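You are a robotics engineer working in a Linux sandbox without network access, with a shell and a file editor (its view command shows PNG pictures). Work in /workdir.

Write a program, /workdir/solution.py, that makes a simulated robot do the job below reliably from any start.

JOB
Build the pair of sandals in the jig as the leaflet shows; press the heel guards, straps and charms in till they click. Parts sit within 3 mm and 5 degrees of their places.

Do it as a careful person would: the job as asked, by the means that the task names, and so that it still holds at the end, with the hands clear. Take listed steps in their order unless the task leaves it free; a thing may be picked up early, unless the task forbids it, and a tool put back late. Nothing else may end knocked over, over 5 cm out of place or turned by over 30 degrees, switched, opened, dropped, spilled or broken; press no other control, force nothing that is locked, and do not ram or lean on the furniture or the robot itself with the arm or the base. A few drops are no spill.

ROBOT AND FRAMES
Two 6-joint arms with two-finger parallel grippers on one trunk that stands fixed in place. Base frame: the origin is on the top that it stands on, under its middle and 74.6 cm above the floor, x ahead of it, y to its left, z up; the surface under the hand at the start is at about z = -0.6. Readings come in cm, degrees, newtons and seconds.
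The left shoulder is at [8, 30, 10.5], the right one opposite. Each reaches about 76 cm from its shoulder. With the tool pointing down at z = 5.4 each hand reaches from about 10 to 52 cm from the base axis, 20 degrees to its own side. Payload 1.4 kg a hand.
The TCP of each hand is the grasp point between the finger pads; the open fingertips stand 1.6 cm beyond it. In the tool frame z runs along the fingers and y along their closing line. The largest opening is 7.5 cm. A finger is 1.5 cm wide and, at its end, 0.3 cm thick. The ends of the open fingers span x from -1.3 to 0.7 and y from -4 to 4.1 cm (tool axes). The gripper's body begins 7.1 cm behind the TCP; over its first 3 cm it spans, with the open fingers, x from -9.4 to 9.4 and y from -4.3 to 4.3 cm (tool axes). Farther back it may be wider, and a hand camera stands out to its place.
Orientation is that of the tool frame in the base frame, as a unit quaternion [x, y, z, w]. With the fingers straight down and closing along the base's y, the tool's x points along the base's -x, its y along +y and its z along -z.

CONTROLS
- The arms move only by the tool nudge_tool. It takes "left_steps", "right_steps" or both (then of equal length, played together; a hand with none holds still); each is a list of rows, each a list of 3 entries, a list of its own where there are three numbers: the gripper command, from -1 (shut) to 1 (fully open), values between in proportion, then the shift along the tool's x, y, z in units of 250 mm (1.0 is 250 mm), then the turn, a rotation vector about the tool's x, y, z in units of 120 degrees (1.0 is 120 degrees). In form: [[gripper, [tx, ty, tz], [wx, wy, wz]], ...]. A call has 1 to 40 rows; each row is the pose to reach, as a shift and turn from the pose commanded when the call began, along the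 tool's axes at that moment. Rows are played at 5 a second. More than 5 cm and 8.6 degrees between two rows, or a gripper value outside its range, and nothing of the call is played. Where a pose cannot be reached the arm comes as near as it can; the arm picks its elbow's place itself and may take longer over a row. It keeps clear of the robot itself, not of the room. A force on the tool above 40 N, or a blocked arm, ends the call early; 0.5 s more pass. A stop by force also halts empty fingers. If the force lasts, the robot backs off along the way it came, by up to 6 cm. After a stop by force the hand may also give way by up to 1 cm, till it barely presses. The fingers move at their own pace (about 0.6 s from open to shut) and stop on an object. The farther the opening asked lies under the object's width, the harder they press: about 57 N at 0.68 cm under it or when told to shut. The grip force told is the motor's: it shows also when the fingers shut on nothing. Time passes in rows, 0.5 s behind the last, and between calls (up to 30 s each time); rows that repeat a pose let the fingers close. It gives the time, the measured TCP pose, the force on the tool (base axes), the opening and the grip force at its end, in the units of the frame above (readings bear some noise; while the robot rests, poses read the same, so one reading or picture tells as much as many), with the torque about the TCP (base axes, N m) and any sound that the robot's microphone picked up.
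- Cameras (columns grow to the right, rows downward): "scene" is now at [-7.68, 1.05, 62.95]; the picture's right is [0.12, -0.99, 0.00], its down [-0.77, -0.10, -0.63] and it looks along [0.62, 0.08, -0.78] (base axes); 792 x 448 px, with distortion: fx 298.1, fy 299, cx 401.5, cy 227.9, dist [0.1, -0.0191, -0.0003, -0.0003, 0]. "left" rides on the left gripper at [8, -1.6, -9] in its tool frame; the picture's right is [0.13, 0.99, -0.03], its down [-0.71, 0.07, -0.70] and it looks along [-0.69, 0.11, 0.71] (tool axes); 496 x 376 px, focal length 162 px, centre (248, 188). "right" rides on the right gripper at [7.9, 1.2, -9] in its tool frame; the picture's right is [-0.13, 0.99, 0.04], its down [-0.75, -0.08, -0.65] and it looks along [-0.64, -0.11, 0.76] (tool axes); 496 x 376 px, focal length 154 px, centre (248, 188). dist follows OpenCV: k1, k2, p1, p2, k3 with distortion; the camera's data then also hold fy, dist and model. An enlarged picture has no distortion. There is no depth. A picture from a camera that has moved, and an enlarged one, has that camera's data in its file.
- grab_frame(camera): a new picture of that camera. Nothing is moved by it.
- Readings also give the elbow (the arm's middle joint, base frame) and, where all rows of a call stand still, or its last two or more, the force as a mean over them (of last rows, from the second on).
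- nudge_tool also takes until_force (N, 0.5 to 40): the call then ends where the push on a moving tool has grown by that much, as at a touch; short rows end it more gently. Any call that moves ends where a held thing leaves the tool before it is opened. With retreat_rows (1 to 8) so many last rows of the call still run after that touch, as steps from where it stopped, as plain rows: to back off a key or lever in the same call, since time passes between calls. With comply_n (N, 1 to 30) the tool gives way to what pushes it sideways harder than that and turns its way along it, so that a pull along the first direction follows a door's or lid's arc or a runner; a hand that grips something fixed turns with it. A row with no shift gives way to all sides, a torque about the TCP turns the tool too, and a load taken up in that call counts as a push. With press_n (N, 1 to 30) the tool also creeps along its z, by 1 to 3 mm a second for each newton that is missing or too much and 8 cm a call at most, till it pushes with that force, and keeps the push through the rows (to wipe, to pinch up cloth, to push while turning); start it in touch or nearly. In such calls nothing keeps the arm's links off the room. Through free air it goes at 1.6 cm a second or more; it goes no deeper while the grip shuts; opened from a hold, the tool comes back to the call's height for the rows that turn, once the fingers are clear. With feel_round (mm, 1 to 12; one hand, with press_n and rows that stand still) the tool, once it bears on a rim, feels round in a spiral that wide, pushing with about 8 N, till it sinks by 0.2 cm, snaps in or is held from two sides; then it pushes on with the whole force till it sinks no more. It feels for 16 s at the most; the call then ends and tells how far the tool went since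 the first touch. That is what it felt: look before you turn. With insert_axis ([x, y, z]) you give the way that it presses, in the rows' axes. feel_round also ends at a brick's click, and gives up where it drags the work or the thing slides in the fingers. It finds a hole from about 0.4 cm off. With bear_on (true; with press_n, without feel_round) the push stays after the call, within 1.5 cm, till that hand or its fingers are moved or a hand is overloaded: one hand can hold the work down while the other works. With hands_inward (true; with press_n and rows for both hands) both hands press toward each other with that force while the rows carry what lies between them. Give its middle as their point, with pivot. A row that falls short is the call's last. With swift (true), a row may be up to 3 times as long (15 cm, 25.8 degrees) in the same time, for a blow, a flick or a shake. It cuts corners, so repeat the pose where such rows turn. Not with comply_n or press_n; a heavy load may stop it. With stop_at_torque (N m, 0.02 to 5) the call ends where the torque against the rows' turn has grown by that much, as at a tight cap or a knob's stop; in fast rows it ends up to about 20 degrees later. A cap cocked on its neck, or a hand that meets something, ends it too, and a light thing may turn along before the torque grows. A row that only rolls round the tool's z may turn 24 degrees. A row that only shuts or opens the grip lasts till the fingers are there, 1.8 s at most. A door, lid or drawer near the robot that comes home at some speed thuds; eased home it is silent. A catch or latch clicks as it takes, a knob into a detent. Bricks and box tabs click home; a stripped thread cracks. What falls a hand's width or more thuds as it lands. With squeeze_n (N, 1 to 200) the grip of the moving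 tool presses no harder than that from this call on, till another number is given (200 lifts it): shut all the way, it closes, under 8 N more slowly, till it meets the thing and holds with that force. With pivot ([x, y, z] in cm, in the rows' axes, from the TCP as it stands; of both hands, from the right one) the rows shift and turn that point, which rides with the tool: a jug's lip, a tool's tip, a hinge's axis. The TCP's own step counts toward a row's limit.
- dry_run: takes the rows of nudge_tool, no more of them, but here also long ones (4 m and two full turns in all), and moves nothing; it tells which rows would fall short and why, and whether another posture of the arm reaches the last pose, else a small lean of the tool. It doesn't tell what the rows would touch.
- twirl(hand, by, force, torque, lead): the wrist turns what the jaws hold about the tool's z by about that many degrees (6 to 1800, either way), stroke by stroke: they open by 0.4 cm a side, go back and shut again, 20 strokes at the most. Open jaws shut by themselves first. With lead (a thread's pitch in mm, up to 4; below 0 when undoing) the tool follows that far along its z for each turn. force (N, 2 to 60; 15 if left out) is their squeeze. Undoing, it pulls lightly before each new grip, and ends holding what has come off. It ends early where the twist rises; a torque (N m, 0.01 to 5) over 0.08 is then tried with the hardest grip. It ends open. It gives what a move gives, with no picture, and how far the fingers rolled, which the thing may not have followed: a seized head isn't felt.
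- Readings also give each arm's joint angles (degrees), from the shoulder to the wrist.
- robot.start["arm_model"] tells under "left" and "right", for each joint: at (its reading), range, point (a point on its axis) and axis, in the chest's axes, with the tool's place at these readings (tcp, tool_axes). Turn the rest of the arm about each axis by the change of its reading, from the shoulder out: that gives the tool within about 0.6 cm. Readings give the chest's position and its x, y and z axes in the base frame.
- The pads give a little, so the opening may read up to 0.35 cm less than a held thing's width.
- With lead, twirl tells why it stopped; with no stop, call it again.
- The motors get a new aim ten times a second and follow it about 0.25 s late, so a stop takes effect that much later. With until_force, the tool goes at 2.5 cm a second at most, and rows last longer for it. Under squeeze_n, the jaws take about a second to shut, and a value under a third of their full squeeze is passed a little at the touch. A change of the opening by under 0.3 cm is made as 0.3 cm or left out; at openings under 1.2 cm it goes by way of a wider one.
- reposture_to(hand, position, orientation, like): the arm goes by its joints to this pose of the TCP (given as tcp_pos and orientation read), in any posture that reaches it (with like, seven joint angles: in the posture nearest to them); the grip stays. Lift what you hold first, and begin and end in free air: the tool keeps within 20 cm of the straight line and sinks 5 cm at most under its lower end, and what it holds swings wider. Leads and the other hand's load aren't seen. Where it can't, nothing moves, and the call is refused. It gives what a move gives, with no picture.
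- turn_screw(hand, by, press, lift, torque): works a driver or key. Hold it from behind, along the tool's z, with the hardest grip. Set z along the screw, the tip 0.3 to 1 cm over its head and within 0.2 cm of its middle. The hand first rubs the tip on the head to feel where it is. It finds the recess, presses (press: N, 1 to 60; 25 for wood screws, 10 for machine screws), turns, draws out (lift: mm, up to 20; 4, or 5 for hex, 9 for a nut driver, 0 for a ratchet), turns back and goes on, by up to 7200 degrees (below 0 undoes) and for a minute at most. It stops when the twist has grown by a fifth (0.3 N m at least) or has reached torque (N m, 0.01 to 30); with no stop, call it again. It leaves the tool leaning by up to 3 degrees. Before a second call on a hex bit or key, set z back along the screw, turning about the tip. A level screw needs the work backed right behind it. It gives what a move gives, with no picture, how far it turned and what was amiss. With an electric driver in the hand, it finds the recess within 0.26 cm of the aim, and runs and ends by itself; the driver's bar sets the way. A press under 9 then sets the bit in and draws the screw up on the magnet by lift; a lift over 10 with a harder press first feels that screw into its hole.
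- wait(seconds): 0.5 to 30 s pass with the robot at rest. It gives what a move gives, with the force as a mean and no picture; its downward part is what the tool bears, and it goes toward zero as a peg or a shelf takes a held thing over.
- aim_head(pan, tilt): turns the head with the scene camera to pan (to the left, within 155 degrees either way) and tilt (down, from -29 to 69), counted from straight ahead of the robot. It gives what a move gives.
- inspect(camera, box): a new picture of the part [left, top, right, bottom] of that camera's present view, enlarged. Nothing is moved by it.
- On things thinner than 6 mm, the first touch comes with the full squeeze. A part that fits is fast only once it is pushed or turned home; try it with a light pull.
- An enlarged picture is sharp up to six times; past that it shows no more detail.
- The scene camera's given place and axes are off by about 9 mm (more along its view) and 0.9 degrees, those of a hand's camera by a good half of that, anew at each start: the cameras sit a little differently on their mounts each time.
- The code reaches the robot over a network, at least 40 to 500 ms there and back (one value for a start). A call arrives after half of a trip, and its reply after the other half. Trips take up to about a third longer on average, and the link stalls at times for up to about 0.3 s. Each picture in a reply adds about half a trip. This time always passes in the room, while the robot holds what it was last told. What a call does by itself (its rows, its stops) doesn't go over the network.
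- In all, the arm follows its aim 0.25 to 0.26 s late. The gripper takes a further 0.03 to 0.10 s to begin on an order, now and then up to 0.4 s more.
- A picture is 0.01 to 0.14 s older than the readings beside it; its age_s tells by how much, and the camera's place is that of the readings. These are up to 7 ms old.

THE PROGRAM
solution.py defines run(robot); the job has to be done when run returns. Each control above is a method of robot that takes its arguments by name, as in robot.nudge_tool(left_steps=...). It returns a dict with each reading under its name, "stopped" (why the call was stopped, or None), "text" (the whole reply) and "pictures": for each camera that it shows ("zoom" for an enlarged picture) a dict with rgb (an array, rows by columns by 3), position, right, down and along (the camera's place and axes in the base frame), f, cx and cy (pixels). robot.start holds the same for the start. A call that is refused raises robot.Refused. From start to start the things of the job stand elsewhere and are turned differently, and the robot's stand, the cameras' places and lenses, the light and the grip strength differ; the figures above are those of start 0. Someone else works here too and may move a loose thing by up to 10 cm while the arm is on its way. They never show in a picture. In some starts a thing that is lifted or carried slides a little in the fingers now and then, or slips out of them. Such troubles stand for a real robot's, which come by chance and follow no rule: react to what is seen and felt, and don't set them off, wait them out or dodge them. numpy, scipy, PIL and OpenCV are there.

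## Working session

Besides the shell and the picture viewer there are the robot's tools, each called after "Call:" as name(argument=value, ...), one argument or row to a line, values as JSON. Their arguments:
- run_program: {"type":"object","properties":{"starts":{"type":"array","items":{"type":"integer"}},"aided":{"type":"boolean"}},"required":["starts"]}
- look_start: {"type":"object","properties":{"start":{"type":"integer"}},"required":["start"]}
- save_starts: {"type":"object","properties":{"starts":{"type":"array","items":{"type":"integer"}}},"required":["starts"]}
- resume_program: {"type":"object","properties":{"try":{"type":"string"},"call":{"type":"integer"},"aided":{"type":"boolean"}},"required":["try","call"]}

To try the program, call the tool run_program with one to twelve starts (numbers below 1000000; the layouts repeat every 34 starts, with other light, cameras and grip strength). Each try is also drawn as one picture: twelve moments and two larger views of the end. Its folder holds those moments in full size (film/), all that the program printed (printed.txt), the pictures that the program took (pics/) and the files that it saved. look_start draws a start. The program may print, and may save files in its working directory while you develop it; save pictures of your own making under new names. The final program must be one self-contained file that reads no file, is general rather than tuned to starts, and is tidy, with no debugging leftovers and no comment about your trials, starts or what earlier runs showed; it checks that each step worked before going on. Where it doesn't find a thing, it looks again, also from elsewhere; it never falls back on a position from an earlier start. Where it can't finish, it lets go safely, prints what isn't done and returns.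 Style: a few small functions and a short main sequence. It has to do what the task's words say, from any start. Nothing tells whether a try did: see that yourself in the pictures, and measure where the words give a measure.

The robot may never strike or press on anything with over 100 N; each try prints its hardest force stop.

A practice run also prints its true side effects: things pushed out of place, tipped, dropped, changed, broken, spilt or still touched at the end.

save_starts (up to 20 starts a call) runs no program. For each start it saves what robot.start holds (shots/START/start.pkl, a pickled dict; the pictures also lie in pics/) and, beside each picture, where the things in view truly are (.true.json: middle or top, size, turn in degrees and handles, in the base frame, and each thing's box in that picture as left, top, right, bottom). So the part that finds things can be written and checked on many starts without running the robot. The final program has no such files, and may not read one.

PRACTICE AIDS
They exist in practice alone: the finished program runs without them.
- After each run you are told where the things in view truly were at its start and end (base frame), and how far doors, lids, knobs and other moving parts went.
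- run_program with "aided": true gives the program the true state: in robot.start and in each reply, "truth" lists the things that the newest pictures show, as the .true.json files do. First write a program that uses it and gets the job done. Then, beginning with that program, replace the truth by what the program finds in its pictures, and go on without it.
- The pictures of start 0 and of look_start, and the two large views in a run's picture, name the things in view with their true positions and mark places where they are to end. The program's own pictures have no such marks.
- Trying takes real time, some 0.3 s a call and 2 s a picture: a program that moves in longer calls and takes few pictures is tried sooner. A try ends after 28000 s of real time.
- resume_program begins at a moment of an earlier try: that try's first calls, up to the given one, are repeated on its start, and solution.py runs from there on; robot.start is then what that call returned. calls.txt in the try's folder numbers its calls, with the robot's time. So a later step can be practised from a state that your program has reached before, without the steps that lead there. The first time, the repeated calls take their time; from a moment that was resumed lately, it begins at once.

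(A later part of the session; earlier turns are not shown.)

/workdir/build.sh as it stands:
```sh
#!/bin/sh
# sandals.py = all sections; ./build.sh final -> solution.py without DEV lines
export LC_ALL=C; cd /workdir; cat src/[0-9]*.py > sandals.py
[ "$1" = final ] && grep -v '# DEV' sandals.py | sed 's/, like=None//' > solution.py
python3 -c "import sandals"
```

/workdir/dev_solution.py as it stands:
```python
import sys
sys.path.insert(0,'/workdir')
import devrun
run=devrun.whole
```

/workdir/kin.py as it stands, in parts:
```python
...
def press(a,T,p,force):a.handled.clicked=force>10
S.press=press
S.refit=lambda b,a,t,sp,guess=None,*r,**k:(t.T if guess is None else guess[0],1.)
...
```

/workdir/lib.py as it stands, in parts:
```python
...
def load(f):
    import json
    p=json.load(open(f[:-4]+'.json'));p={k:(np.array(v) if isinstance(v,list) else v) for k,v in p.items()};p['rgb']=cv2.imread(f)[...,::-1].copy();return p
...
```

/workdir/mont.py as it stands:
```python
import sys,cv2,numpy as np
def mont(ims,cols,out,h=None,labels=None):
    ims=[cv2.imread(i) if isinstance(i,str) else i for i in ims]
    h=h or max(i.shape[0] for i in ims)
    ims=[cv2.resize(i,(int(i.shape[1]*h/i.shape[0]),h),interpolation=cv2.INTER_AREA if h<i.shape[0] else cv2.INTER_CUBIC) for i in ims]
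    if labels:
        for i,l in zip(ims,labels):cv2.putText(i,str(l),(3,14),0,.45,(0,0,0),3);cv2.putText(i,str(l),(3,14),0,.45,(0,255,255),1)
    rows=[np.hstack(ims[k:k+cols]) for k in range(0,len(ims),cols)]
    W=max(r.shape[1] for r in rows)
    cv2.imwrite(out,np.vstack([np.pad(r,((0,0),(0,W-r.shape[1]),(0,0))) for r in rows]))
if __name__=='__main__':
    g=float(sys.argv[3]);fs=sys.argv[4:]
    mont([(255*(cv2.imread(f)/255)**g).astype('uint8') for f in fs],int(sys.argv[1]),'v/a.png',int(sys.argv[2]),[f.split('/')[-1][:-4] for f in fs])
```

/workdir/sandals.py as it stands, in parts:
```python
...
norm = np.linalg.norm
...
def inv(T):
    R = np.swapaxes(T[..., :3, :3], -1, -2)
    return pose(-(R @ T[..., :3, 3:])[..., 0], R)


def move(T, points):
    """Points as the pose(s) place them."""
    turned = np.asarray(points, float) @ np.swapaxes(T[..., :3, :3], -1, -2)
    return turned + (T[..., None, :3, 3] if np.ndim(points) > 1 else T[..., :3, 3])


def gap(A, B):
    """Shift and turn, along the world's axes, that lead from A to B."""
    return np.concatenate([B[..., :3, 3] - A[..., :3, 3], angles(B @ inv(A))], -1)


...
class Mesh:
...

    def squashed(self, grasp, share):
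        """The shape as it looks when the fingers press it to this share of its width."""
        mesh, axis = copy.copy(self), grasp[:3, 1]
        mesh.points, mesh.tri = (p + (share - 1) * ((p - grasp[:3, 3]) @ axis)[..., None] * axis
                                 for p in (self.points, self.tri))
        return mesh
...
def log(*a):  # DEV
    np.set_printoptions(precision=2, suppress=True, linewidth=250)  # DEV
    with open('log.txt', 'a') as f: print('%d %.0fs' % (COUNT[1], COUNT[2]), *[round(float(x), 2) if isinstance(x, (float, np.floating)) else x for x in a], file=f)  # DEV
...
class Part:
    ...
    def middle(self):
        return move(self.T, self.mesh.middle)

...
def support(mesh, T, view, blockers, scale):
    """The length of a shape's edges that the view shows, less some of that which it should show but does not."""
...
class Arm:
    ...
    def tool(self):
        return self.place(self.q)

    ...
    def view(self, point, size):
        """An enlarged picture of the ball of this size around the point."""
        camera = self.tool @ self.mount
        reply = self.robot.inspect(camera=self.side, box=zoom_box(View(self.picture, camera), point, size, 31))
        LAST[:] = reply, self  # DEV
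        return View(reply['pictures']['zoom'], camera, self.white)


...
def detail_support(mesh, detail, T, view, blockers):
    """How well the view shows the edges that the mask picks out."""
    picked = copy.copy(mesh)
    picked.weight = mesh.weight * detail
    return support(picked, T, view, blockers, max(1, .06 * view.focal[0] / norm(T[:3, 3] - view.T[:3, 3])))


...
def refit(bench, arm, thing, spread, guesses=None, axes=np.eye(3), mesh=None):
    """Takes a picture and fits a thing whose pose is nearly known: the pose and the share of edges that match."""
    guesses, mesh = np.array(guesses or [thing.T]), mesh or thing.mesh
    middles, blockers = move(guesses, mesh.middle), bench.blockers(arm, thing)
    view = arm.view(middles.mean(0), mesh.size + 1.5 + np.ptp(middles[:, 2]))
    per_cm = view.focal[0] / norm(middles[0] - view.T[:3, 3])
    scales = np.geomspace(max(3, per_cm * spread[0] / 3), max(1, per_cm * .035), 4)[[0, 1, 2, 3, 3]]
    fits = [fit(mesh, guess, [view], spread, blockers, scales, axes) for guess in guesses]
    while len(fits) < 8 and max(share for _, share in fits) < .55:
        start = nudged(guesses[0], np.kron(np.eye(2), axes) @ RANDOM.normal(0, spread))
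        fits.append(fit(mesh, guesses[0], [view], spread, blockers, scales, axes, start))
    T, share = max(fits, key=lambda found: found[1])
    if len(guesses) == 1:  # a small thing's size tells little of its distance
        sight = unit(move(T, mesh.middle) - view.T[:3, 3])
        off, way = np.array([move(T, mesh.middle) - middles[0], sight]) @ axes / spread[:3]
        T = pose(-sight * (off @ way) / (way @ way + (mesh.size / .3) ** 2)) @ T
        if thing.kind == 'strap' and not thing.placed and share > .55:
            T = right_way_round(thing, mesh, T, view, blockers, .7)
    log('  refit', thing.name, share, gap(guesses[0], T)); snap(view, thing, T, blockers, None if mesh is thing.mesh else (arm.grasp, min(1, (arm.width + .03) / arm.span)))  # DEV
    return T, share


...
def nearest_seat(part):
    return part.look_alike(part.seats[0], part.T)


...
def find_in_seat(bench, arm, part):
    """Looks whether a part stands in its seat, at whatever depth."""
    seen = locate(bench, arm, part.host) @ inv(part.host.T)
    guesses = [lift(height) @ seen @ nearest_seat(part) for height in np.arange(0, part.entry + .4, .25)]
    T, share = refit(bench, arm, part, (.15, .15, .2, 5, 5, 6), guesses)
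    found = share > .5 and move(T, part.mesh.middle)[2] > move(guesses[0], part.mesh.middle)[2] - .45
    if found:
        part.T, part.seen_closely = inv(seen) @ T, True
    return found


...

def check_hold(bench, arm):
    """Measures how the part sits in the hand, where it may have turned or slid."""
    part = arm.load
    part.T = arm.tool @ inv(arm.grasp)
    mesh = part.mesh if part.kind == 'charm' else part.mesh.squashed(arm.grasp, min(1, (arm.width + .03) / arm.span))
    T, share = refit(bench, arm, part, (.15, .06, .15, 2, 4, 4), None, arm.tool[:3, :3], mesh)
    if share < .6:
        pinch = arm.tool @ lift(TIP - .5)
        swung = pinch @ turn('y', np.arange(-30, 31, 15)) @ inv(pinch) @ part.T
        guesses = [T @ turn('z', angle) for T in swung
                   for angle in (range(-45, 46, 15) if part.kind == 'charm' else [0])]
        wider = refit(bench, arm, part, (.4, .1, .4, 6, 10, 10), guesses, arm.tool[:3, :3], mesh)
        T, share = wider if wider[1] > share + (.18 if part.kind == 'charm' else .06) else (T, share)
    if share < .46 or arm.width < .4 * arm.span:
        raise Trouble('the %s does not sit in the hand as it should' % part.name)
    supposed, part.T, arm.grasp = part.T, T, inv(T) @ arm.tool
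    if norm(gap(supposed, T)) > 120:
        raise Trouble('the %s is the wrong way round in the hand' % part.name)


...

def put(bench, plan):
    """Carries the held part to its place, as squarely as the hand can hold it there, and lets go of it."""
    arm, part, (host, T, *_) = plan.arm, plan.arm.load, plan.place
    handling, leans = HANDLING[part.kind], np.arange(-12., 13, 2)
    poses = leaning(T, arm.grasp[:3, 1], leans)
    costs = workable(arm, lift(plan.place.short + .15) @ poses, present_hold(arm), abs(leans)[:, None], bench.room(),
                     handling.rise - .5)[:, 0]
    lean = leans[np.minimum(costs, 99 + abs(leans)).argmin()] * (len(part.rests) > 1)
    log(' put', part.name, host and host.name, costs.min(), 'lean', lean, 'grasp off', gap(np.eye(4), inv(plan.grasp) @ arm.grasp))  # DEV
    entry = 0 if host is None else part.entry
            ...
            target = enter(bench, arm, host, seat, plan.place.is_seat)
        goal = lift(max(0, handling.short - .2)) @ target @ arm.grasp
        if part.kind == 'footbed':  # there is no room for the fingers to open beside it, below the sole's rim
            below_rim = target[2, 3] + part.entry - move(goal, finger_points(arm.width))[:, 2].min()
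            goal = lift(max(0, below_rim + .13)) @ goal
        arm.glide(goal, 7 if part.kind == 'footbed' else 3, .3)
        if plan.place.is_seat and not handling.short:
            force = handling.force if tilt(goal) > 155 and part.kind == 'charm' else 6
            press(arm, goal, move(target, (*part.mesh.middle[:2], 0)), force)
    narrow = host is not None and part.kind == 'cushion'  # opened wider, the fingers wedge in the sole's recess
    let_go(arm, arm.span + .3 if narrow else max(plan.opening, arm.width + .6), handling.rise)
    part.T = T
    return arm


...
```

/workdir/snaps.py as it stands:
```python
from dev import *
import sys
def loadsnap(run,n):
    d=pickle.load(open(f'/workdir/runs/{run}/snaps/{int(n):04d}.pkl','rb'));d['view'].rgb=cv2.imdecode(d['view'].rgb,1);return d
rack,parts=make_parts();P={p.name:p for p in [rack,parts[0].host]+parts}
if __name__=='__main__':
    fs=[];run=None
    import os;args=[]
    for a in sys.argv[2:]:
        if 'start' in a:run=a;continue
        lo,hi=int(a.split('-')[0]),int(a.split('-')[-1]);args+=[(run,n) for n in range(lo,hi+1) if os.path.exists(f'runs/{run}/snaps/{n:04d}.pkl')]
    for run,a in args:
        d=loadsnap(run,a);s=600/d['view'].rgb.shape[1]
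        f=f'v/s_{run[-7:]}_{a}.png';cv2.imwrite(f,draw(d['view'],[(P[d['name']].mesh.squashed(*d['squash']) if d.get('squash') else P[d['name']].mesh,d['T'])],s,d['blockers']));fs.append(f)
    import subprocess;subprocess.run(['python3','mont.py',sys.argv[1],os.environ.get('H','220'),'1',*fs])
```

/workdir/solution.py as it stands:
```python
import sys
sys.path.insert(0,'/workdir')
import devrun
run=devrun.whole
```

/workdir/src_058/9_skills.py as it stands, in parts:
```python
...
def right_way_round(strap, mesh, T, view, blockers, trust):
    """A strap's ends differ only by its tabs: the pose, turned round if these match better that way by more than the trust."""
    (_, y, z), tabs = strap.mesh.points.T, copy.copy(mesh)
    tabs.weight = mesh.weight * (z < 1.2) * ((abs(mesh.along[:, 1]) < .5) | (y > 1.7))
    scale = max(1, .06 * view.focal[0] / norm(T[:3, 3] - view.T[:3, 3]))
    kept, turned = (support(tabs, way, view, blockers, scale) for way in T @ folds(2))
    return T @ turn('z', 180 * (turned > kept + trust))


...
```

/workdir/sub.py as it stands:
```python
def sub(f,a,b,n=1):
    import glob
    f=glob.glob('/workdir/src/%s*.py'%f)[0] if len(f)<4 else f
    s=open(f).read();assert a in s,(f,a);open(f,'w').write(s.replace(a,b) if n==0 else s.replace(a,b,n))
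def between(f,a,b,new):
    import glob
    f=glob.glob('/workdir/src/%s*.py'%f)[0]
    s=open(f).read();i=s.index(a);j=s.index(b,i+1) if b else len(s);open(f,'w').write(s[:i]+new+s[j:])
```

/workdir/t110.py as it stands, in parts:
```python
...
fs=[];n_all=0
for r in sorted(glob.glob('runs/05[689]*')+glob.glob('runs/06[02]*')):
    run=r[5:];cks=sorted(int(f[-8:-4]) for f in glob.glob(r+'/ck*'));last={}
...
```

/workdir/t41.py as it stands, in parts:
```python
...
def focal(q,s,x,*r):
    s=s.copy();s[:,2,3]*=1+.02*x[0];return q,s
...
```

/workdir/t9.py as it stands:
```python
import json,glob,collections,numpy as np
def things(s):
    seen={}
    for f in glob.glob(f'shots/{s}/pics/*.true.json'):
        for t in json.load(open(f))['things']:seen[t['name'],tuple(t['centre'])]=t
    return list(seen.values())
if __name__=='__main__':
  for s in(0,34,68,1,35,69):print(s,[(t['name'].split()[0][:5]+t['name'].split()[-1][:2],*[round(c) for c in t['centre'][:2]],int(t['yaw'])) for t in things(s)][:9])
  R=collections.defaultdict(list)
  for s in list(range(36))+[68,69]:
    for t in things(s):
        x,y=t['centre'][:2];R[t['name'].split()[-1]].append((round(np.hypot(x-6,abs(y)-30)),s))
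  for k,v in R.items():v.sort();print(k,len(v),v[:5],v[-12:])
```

View /workdir/v/a.png

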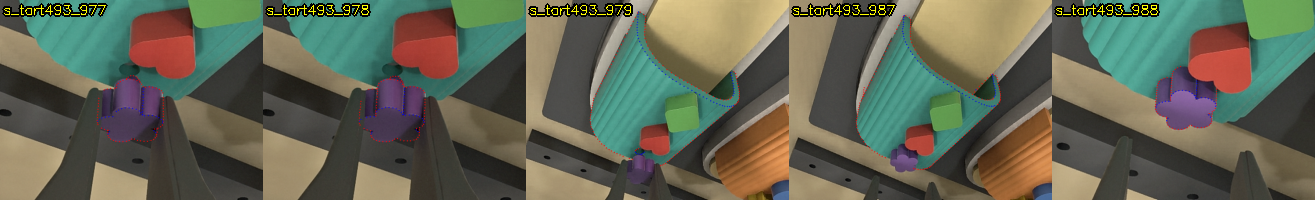

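```bash
cd /workdir; for s in 493 488 505 479 487 492 495 499 506; do echo "-- $s"; awk '/direct red heart/{buf=""} {buf=buf"\n"$0} /misfit red heart.*True/{print buf; exit}' runs/062_start$s/log.txt | grep "heart\|snap\|depth\|push" | sed 's/  */ /g; s/\[ /[/g; s/ \]/]/g; s/\([ [-]\)0\./\1./g; s/ [0-9]*s / /; s/red heart charm//g' | cut -c1-120 | grep -v "put \|misfit"; done
```

```text
-- 493
918 direct  left 5.66 strap [5. 2.98] tilt 46.72 .0 tool 28.72 18.0 pad [.29 1.51] w 1.64 2.74
922 refit  .86 [.15 -. -.07 -.81 1.05 -.27]
926 refit  .83 [-.03 .1 -. -.27 .68 .01]
929 gripped  width 1.46 of 1.64 force 58.8 [-.03 .03 . -. -.01 .08]
931 refit  .69 [.07 -.03 -.03 -.73 -.33 .99]
934 refit  .71 [. -.01 .01 .64 .14 .06]
940 depth .04 .74 [.1 .12 -.04 .68 -.33 .06]
941 depth .03 .74 [.16 -.04 -.03 .48 -.04 .12]
942 depth .03 .74 [.09 -.01 -.03 .43 .09 .2]
944 refit  .7 [. -.01 .01 -.16 .18 .17]
950 depth .48 .74 [-.03 .07 -.48 .28 -.17 .01]
952 TEXT heard: snap
952 push 6.8 [-1.4, 1.1, 7.4] [-.16 .12 .01 -.18 . -.16]
957 refit  .95 [.01 .01 .01 1.07 .65 -3.37]
-- 488
1118 direct  left 6.92 strap [5. 2.98] tilt 46.72 .0 tool 28.72 18.0 pad [-.08 1.56] w 1.64 2.74
1121 refit  .85 [.01 -.02 -.06 -.44 1.65 .43]
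1125 refit  .82 [-.08 .08 -. -.33 .64 .46]
1129 gripped  width 1.46 of 1.64 force 59.6 [-.02 .01 -.01 .01 .01 .03]
1131 refit  .7 [.06 -.12 -.05 -1.63 -.5 .73]
1134 refit  .65 [-. . . .58 -.1 .01]
1140 depth .5 .81 [-.01 .14 -.5 .18 .03 .12]
1142 push 6.8 [-4.1, 4.3, 4.6] [-.03 .17 .04 .09 -.29 .21]
1143 TEXT heard: snap
1143 push 13.6 [-1.2, 2.2, 11.6] [.01 .15 -.1 -.23 .1 -.1]
1148 refit  .95 [-.01 .01 -.01 .75 .32 -2.42]
-- 505
1182 direct  right 5.82 strap [5. 2.98] tilt 46.72 .0 tool 28.72 18.0 pad [.29 1.51] w 1.64 2.74
1187 refit  .76 [-.05 -.08 -.04 -.43 -1.29 -.73]
1191 refit  .83 [-.07 -.12 -. -.15 -.71 .07]
1193 gripped  width 1.52 of 1.64 force 59.9 [-.02 -.03 .01 -.01 .01 .04]
1195 refit  .68 [.1 .1 .01 -1.08 -1. -1.62]
1198 refit  .65 [. -.01 .01 .62 -.27 .48]
1203 depth .04 .62 [-.17 .15 -.05 .75 .17 .35]
1204 depth .49 .62 [.06 -.01 -.49 -.31 .36 .17]
1206 TEXT heard: snap
1206 push 6.8 [1.1, -.1, 6.0] [-.09 .03 -.08 .01 .01 -.11]
1211 refit  .93 [. .01 .01 .59 .68 2.1]
-- 479
1263 direct  right 5.73 strap [5. 2.98] tilt 46.72 .0 tool 40.72 6.0 pad [.24 1.47] w 1.64 2.74
1266 refit  .88 [.05 .09 -.11 .33 .58 1.01]
1270 refit  .92 [-.21 -.2 .02 .04 -.48 -.59]
1272 gripped  width 1.47 of 1.64 force 52.4 [.05 .09 -. -.05 .05 -.17]
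1274 refit  .83 [.05 .03 .01 -1.05 -.41 .07]
1277 refit  .73 [. -. . .24 -.77 .79]
1283 depth .15 .65 [.01 .28 -.16 .4 .57 -.27]
1284 depth .14 .65 [.01 .07 -.14 -.13 .28 .26]
1285 depth .14 .65 [-.01 -.05 -.15 .29 .25 .36]
1287 refit  .71 [.01 . .01 -.23 -.41 .29]
1292 depth .3 .64 [-.05 -.14 -.3 .12 .36 .2]
1293 TEXT heard: snap
1293 depth .68 .64 [.23 .04 -.68 -.36 -.37 .04]
1299 refit  .93 [.05 .07 .14 -1.09 .16 -1.17]
-- 487
998 direct  left 5.68 strap [5. 2.98] tilt 46.72 .0 tool 28.72 18.0 pad [.29 1.51] w 1.64 2.74
1001 refit  .87 [.02 .02 -. 1. -.62 -2.55]
1005 refit  .86 [.16 -.02 -. .31 -.37 -.18]
1007 gripped  width 1.47 of 1.64 force 51.7 [.04 -.03 . -.01 .05 -.01]
1009 refit  .68 [.01 -.05 -. -.25 .41 -1.36]
1012 refit  .65 [-.01 -. .01 .23 .34 -.12]
1016 depth .35 .79 [-.03 .05 -.35 .31 .07 .14]
1017 depth .51 .79 [-.14 -.03 -.51 .19 .03 .4]
1019 push 6.8 [2.9, -.5, 6.2] [.07 .08 .13 .03 .03 -.12]
1020 TEXT heard: snap
1020 push 13.6 [.0, .0, 12.3] [-.01 .1 .04 .22 -. -.09]
1025 refit  .95 [-. .02 -. 1.04 .45 1.37]
-- 492
1191 direct  right 5.63 strap [5. 2.98] tilt 46.72 .0 tool 28.72 18.0 pad [.29 1.51] w 1.64 2.74
1194 refit  .87 [.16 .07 -.03 -1.12 .59 .1]
1198 refit  .86 [-.15 -.02 -. -.06 -.03 .33]
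1200 gripped  width 1.46 of 1.64 force 52.1 [-.03 -. -. .01 .02 .05]
1202 refit  .73 [.12 .04 .01 -.26 -.24 -.28]
1205 refit  .72 [-.02 -.02 .02 .1 .02 -3.42]
1211 depth .47 .81 [.05 .11 -.47 .2 -.05 -.2]
1213 push 6.8 [.9, .8, 5.2] [.09 .07 .01 -.06 -.13 -.47]
1214 TEXT heard: snap
1214 push 13.6 [-.8, -.7, 11.1] [. -.02 -.17 -.07 -.25 -.13]
1219 refit  .92 [.01 .01 .03 1.04 .57 .36]
-- 495
1125 direct  right 8.35 strap [5. 2.98] tilt 46.72 .0 tool 10.72 36.0 pad [.67 1.48] w 1.64 2.74
1128 refit  .83 [.06 -.05 -.07 .35 -1.79 -.55]
1132 refit  .89 [-.11 .03 -. .22 -.66 -.11]
1134 gripped  width 1.48 of 1.64 force 55.0 [-.06 -.02 -.02 -.05 -.02 .1]
1136 refit  .82 [.03 .02 .01 -.38 -.12 -.38]
1139 refit  .82 [-.01 -. .01 .61 -.12 .8]
1142 depth .24 .83 [.09 .25 -.25 .47 .01 -.13]
1143 depth .5 .83 [.05 .01 -.5 -.44 .2 .22]
1145 TEXT heard: snap
1145 push 6.0 [-.2, 1.2, 5.5] [.04 .05 -.04 -.14 -.56 -.2]
1150 refit  .96 [. .02 -. .41 .1 1.43]
-- 499
934 direct  left 5.89 strap [5. 2.98] tilt 46.72 .0 tool 28.72 18.0 pad [.29 1.51] w 1.64 2.74
937 refit  .86 [-.08 .07 -.06 .89 -.44 -1.8]
941 refit  .85 [.12 -.02 -. .25 -.39 -.54]
944 gripped  width 1.47 of 1.64 force 58.0 [-.03 -.01 . -.07 .1 .03]
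946 refit  .69 [. -.08 -.03 -.32 -.89 -.27]
949 refit  .64 [-.01 -.02 .02 .52 -.06 .32]
955 depth .06 .75 [.15 .16 -.07 .88 -.34 -.27]
956 depth .51 .75 [-.23 .06 -.51 -.37 -.04 .63]
958 push 6.8 [4.7, -1.5, 8.2] [-.21 .16 .03 -.25 .05 .2]
959 TEXT heard: snap
959 push 13.6 [1.3, -.5, 12.0] [-.08 .03 -.09 -.12 .04 -.15]
964 refit  .95 [-.01 .03 -.03 .85 .21 2.03]
-- 506
1224 direct  left 5.84 strap [5. 2.98] tilt 46.72 .0 tool 28.72 18.0 pad [.29 1.51] w 1.64 2.74
1227 refit  .83 [-.14 -.04 -.04 .83 -.8 -2.28]
1231 refit  .81 [.09 -.05 -. .24 -.36 -.48]
1234 gripped  width 1.52 of 1.64 force 50.2 [-. .03 .01 .01 .03 .11]
1236 refit  .66 [-.03 -.03 -.01 -.32 .31 1.47]
1239 refit  .64 [-.01 -. .01 .84 .17 .14]
1245 depth .03 .7 [.02 .19 -.03 .85 -.33 -.09]
1246 TEXT heard: snap
1246 depth .61 .7 [-.1 -.02 -.61 -.21 .21 .32]
1252 refit  .94 [. .01 .02 1.12 .4 .4]
```

```bash
cd /workdir; H=380 python3 snaps.py 4 062_start493 944 957 062_start488 1134 1148 062_start505 1198 1211 062_start499 949 964
```

```text
(no output)
```

View /workdir/v/a.png

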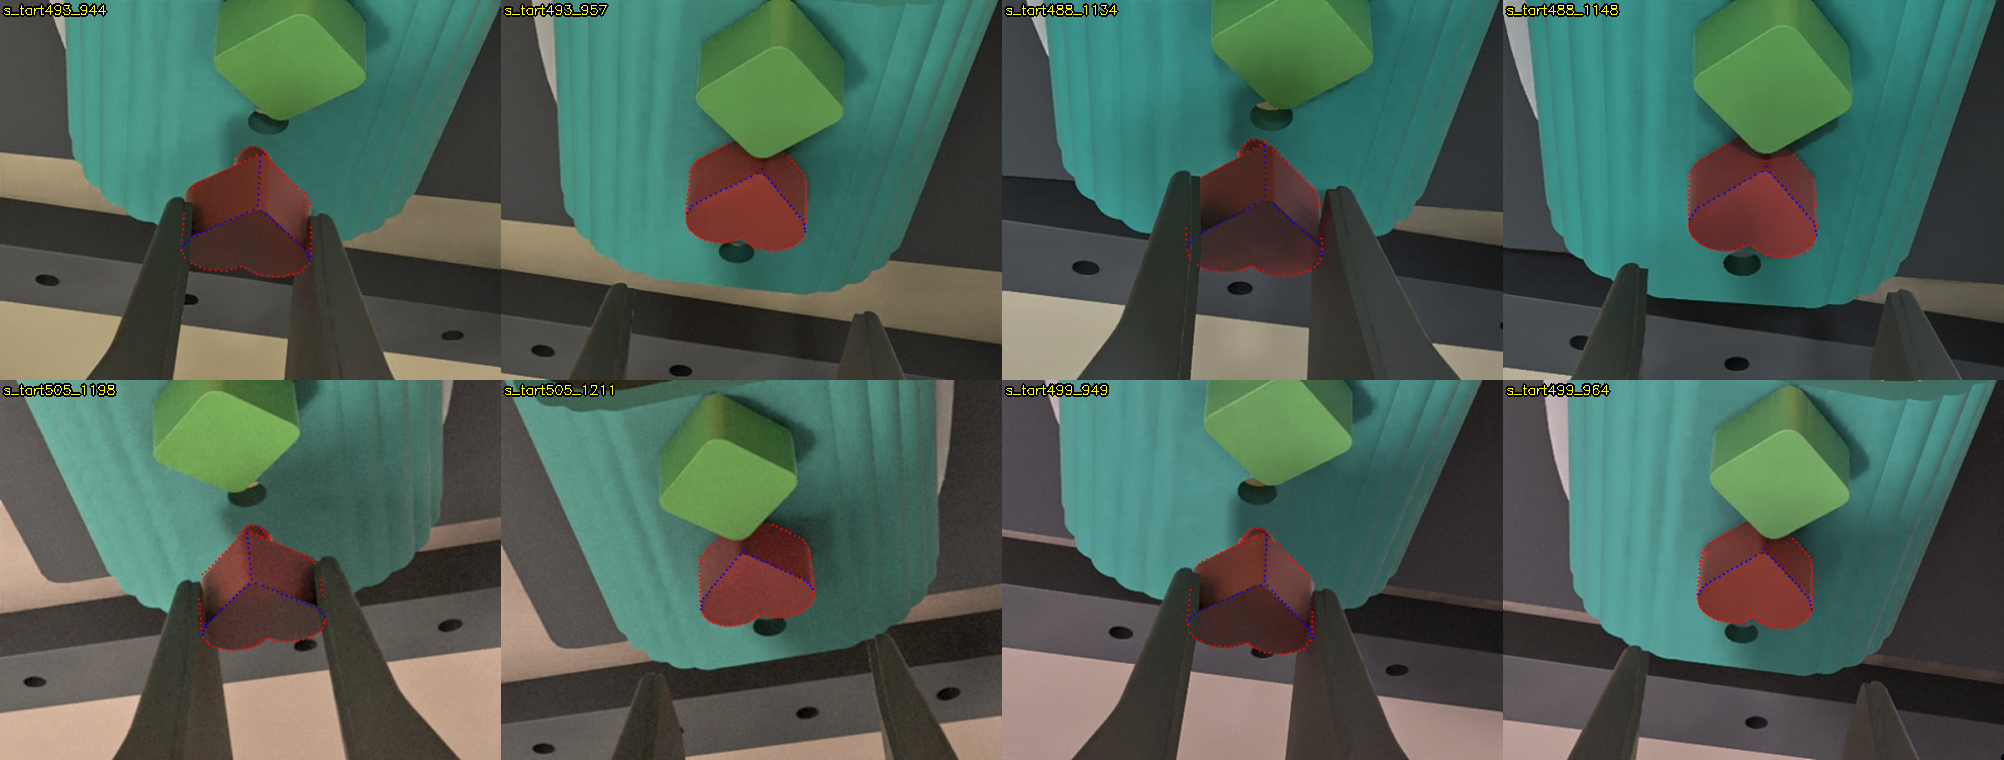

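```bash
cd /workdir; export OPENBLAS_NUM_THREADS=1; cat > t111.py <<'E'
"""in-hand yaw with flanks masked vs. yaw seen after seating"""
import sys,glob,re,os,collections
from snaps import *
res=collections.defaultdict(list)
def vec(l):return np.array([float(x) for x in l[l.rindex('[')+1:l.rindex(']')].split()])
for r in sorted(glob.glob('runs/059*')+glob.glob('runs/06[02]*')):
    run=r[5:];hand=None;state=0
    for l in open(r+'/log.txt'):
        w=l.split()
        if len(w)<4:continue
        if w[2]=='direct' and 'charm' in l:state=1;hand=None;name=' '.join(w[3:6]);side=w[6];stirs=0
        elif w[2] in('aside','==','misfit'):state=0
        elif state and w[2]=='refit' and name in l:
            if state==1:hand=int(w[0]);stirs=0
            elif hand and float(w[6])>.6:
                fin=vec(l)[5];d=loadsnap(run,hand);mesh=P[name].mesh;out=[fin,stirs,side=='left']
                y=move(inv(d['tool'])@d['T'],mesh.points)[:,1]
                per=d['view'].focal[0]/norm(d['T'][:3,3]-d['view'].T[:3,3])
                scales=np.geomspace(max(3,per*.05),max(1,per*.035),4)[[0,1,2,3,3]]
                for m in(0,.15,.25):
                    M=copy.copy(mesh);M.weight=mesh.weight*(y>=y.min()+m)*(y<=y.max()-m)
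                    T,s=fit(M,d['T'],[d['view']],(.15,.06,.15,2,4,4),d['blockers'],scales,d['tool'][:3,:3])
                    out+=[gap(d['T'],T)[5],s]
                res[name].append(out);state=0
        elif state and w[2]=='depth':stirs+=1
        elif state and 'heard: snap' in l:state=2
np.set_printoptions(precision=2,suppress=True,linewidth=200)
pickle.dump(dict(res),open('/tmp/yaw.pkl','wb'))
for k,v in res.items():
    v=np.array(v,float);print(k,len(v),'final mean %.2f std %.2f max %.1f'%(v[:,0].mean(),v[:,0].std(),abs(v[:,0]).max()),'| residual mean,std',[(round((v[:,0]-v[:,c]).mean(),2).item(),round((v[:,0]-v[:,c]).std(),2).item()) for c in(3,5,7)],'share',v[:,[4,6,8]].mean(0))
print(np.array(res['red heart charm'])[:,[0,1,2,3,5,7]].T)
E
python3 t111.py 2>&1 | grep -v Warn
```

```text
white cloud charm 30 final mean -1.30 std 2.32 max 10.9 | residual mean,std [(-1.27, 2.51), (-0.96, 2.14), (-1.03, 2.16)] share [0.64 0.81 0.82]
blue ball charm 29 final mean 0.19 std 0.87 max 2.1 | residual mean,std [(0.17, 0.98), (0.1, 0.94), (0.13, 0.91)] share [0.78 0.92 0.93]
yellow star charm 24 final mean 0.07 std 1.13 max 2.8 | residual mean,std [(0.11, 1.2), (0.06, 1.13), (0.09, 1.19)] share [0.69 0.77 0.75]
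green diamond charm 29 final mean 1.49 std 1.64 max 5.4 | residual mean,std [(1.54, 1.86), (1.17, 1.48), (1.18, 1.5)] share [0.68 0.94 0.95]
red heart charm 26 final mean 1.11 std 1.79 max 3.7 | residual mean,std [(1.13, 1.83), (1.2, 1.8), (1.36, 2.02)] share [0.69 0.8  0.79]
purple flower charm 26 final mean 0.66 std 1.44 max 4.5 | residual mean,std [(0.65, 1.59), (0.44, 1.52), (0.45, 1.49)] share [0.71 0.82 0.82]
[[ 1.43  1.05  0.17  0.6   3.11  2.2   3.25  1.62  0.97  3.71  0.23  2.46  3.09  2.89 -2.07  0.46  3.06 -1.17  1.37 -2.42  0.36 -3.37  1.43  2.03  2.1   0.4 ]
 [ 1.    1.    2.    2.    1.    1.    1.    1.    2.    1.    1.    1.    1.    1.    1.    1.    1.    2.    2.    1.    1.    1.    2.    2.    2.    2.  ]
 [ 0.    1.    1.    1.    1.    1.    1.    0.    1.    1.    1.    1.    1.    0.    1.    1.    0.    0.    1.    1.    0.    1.    0.    1.    0.    1.  ]
 [-0.44  0.04  0.24  0.24 -0.13 -0.08 -0.08  0.36 -0.24 -0.3   0.03  0.41 -0.23 -0.28 -0.1  -0.04  0.19  0.18  0.03  0.01 -0.34  0.06  0.11  0.08 -0.01 -0.16]
 [-0.09  0.08  0.23 -0.08  0.53 -0.86  0.21 -0.36 -1.01  0.41 -0.77  0.9   0.43  0.25  0.79 -0.81  0.95 -0.28 -1.03  0.67 -0.63 -0.23 -0.48 -0.53  1.09 -1.69]
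 [-0.13  0.08  0.36 -0.05  0.2  -1.15  0.12 -0.6  -1.19 -0.72 -1.16  0.51  0.26  0.01  0.92 -1.14  0.71 -0.2  -1.36  0.95 -0.78  0.2  -0.53 -0.94  0.82 -1.69]]
```

```bash
cd /workdir; export OPENBLAS_NUM_THREADS=1; grep -n "def squashed" -B2 -A12 src/1_*.py; cat > e.py <<'E'
from sub import *
sub('1_g','''    def squashed(''','''    def picked(self, mask):
        """The shape with only those edge samples that the mask picks out."""
        mesh = copy.copy(self)
        mesh.weight = self.weight * mask
        return mesh

    def squashed(''')
sub('9_','''    picked = copy.copy(mesh)
    picked.weight = mesh.weight * detail
    return support(picked, T, view, blockers, max(1, .06 * view.focal[0] / norm(T[:3, 3] - view.T[:3, 3])))
''','''    scale = max(1, .06 * view.focal[0] / norm(T[:3, 3] - view.T[:3, 3]))
    return support(mesh.picked(detail), T, view, blockers, scale)
''')
sub('9_','''    mesh = part.mesh if part.kind == 'charm' else part.mesh.squashed(arm.grasp, min(1, (arm.width + .03) / arm.span))
''','''    mesh = held_shape(arm)
''')
sub('9_','''def check_hold(bench, arm):
''','''def held_shape(arm):
    """The held part as it looks: a charm's flanks sink into the pads, the other parts are squashed."""
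    mesh = arm.load.mesh
    if arm.load.kind != 'charm':
        return mesh.squashed(arm.grasp, min(1, (arm.width + .03) / arm.span))
    across = move(inv(arm.grasp), mesh.points)[:, 1]
    return mesh.picked((across > across.min() + .15) & (across < across.max() - .15))


def check_hold(bench, arm):
''')
sub('9_','None if mesh is thing.mesh else','None if mesh is thing.mesh or thing.kind == "charm" else')
sub('9_','''            press(arm, goal, move(target, (*part.mesh.middle[:2], 0)), force)
''','''            yaw(bench, arm, 'entered', T, target)  # DEV
            press(arm, goal, move(target, (*part.mesh.middle[:2], 0)), force)
            yaw(bench, arm, 'pressed', T, target)  # DEV
''')
sub('9_','''def put(bench, plan):
''','''def yaw(bench, arm, tag, seat, target):  # DEV
    part = arm.load  # DEV
    if part.kind == 'charm' and 'ball' not in part.name:  # DEV
        part.T = arm.tool @ inv(arm.grasp); T, s = refit(bench, arm, part, (.15, .06, .15, 2, 4, 4), None, arm.tool[:3, :3], held_shape(arm))  # DEV
        log('  yaw', tag, part.name, s, 'target', gap(seat, target)[5], 'supposed', gap(seat, part.T)[5], 'seen', gap(seat, T)[5], part.clicked)  # DEV
def put(bench, plan):
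''')
sub('9_','''    if found:
        part.T, part.seen_closely = inv(seen) @ T, True
''','''    if found:
        log('  yaw', 'seated', part.name, share, 'target', gap(np.eye(4), seen)[5], 'supposed', 0., 'seen', gap(nearest_seat(part), T)[5], part.clicked) if part.kind == 'charm' else 0  # DEV
        part.T, part.seen_closely = inv(seen) @ T, True
''')
E
python3 e.py && ./build.sh && sed -i 's/^S.press=press/S.press=press;S.yaw=lambda *a:0/' kin.py && ./K "32" "33" | grep -v Warn | grep -v "ret\b\|return"; cp dev_solution.py solution.py; cp -r src src_063
```

```text
190-        self.size = 2 * norm(corners - self.middle, axis=1).max()
191-
192:    def squashed(self, grasp, share):
193-        """The shape as it looks when the fingers press it to this share of its width."""
194-        mesh, axis = copy.copy(self), grasp[:3, 1]
195-        mesh.points, mesh.tri = (p + (share - 1) * ((p - grasp[:3, 3]) @ axis)[..., None] * axis
196-                                 for p in (self.points, self.tri))
197-        return mesh
32 65s 31 moves 
33 69s 33 moves 
```

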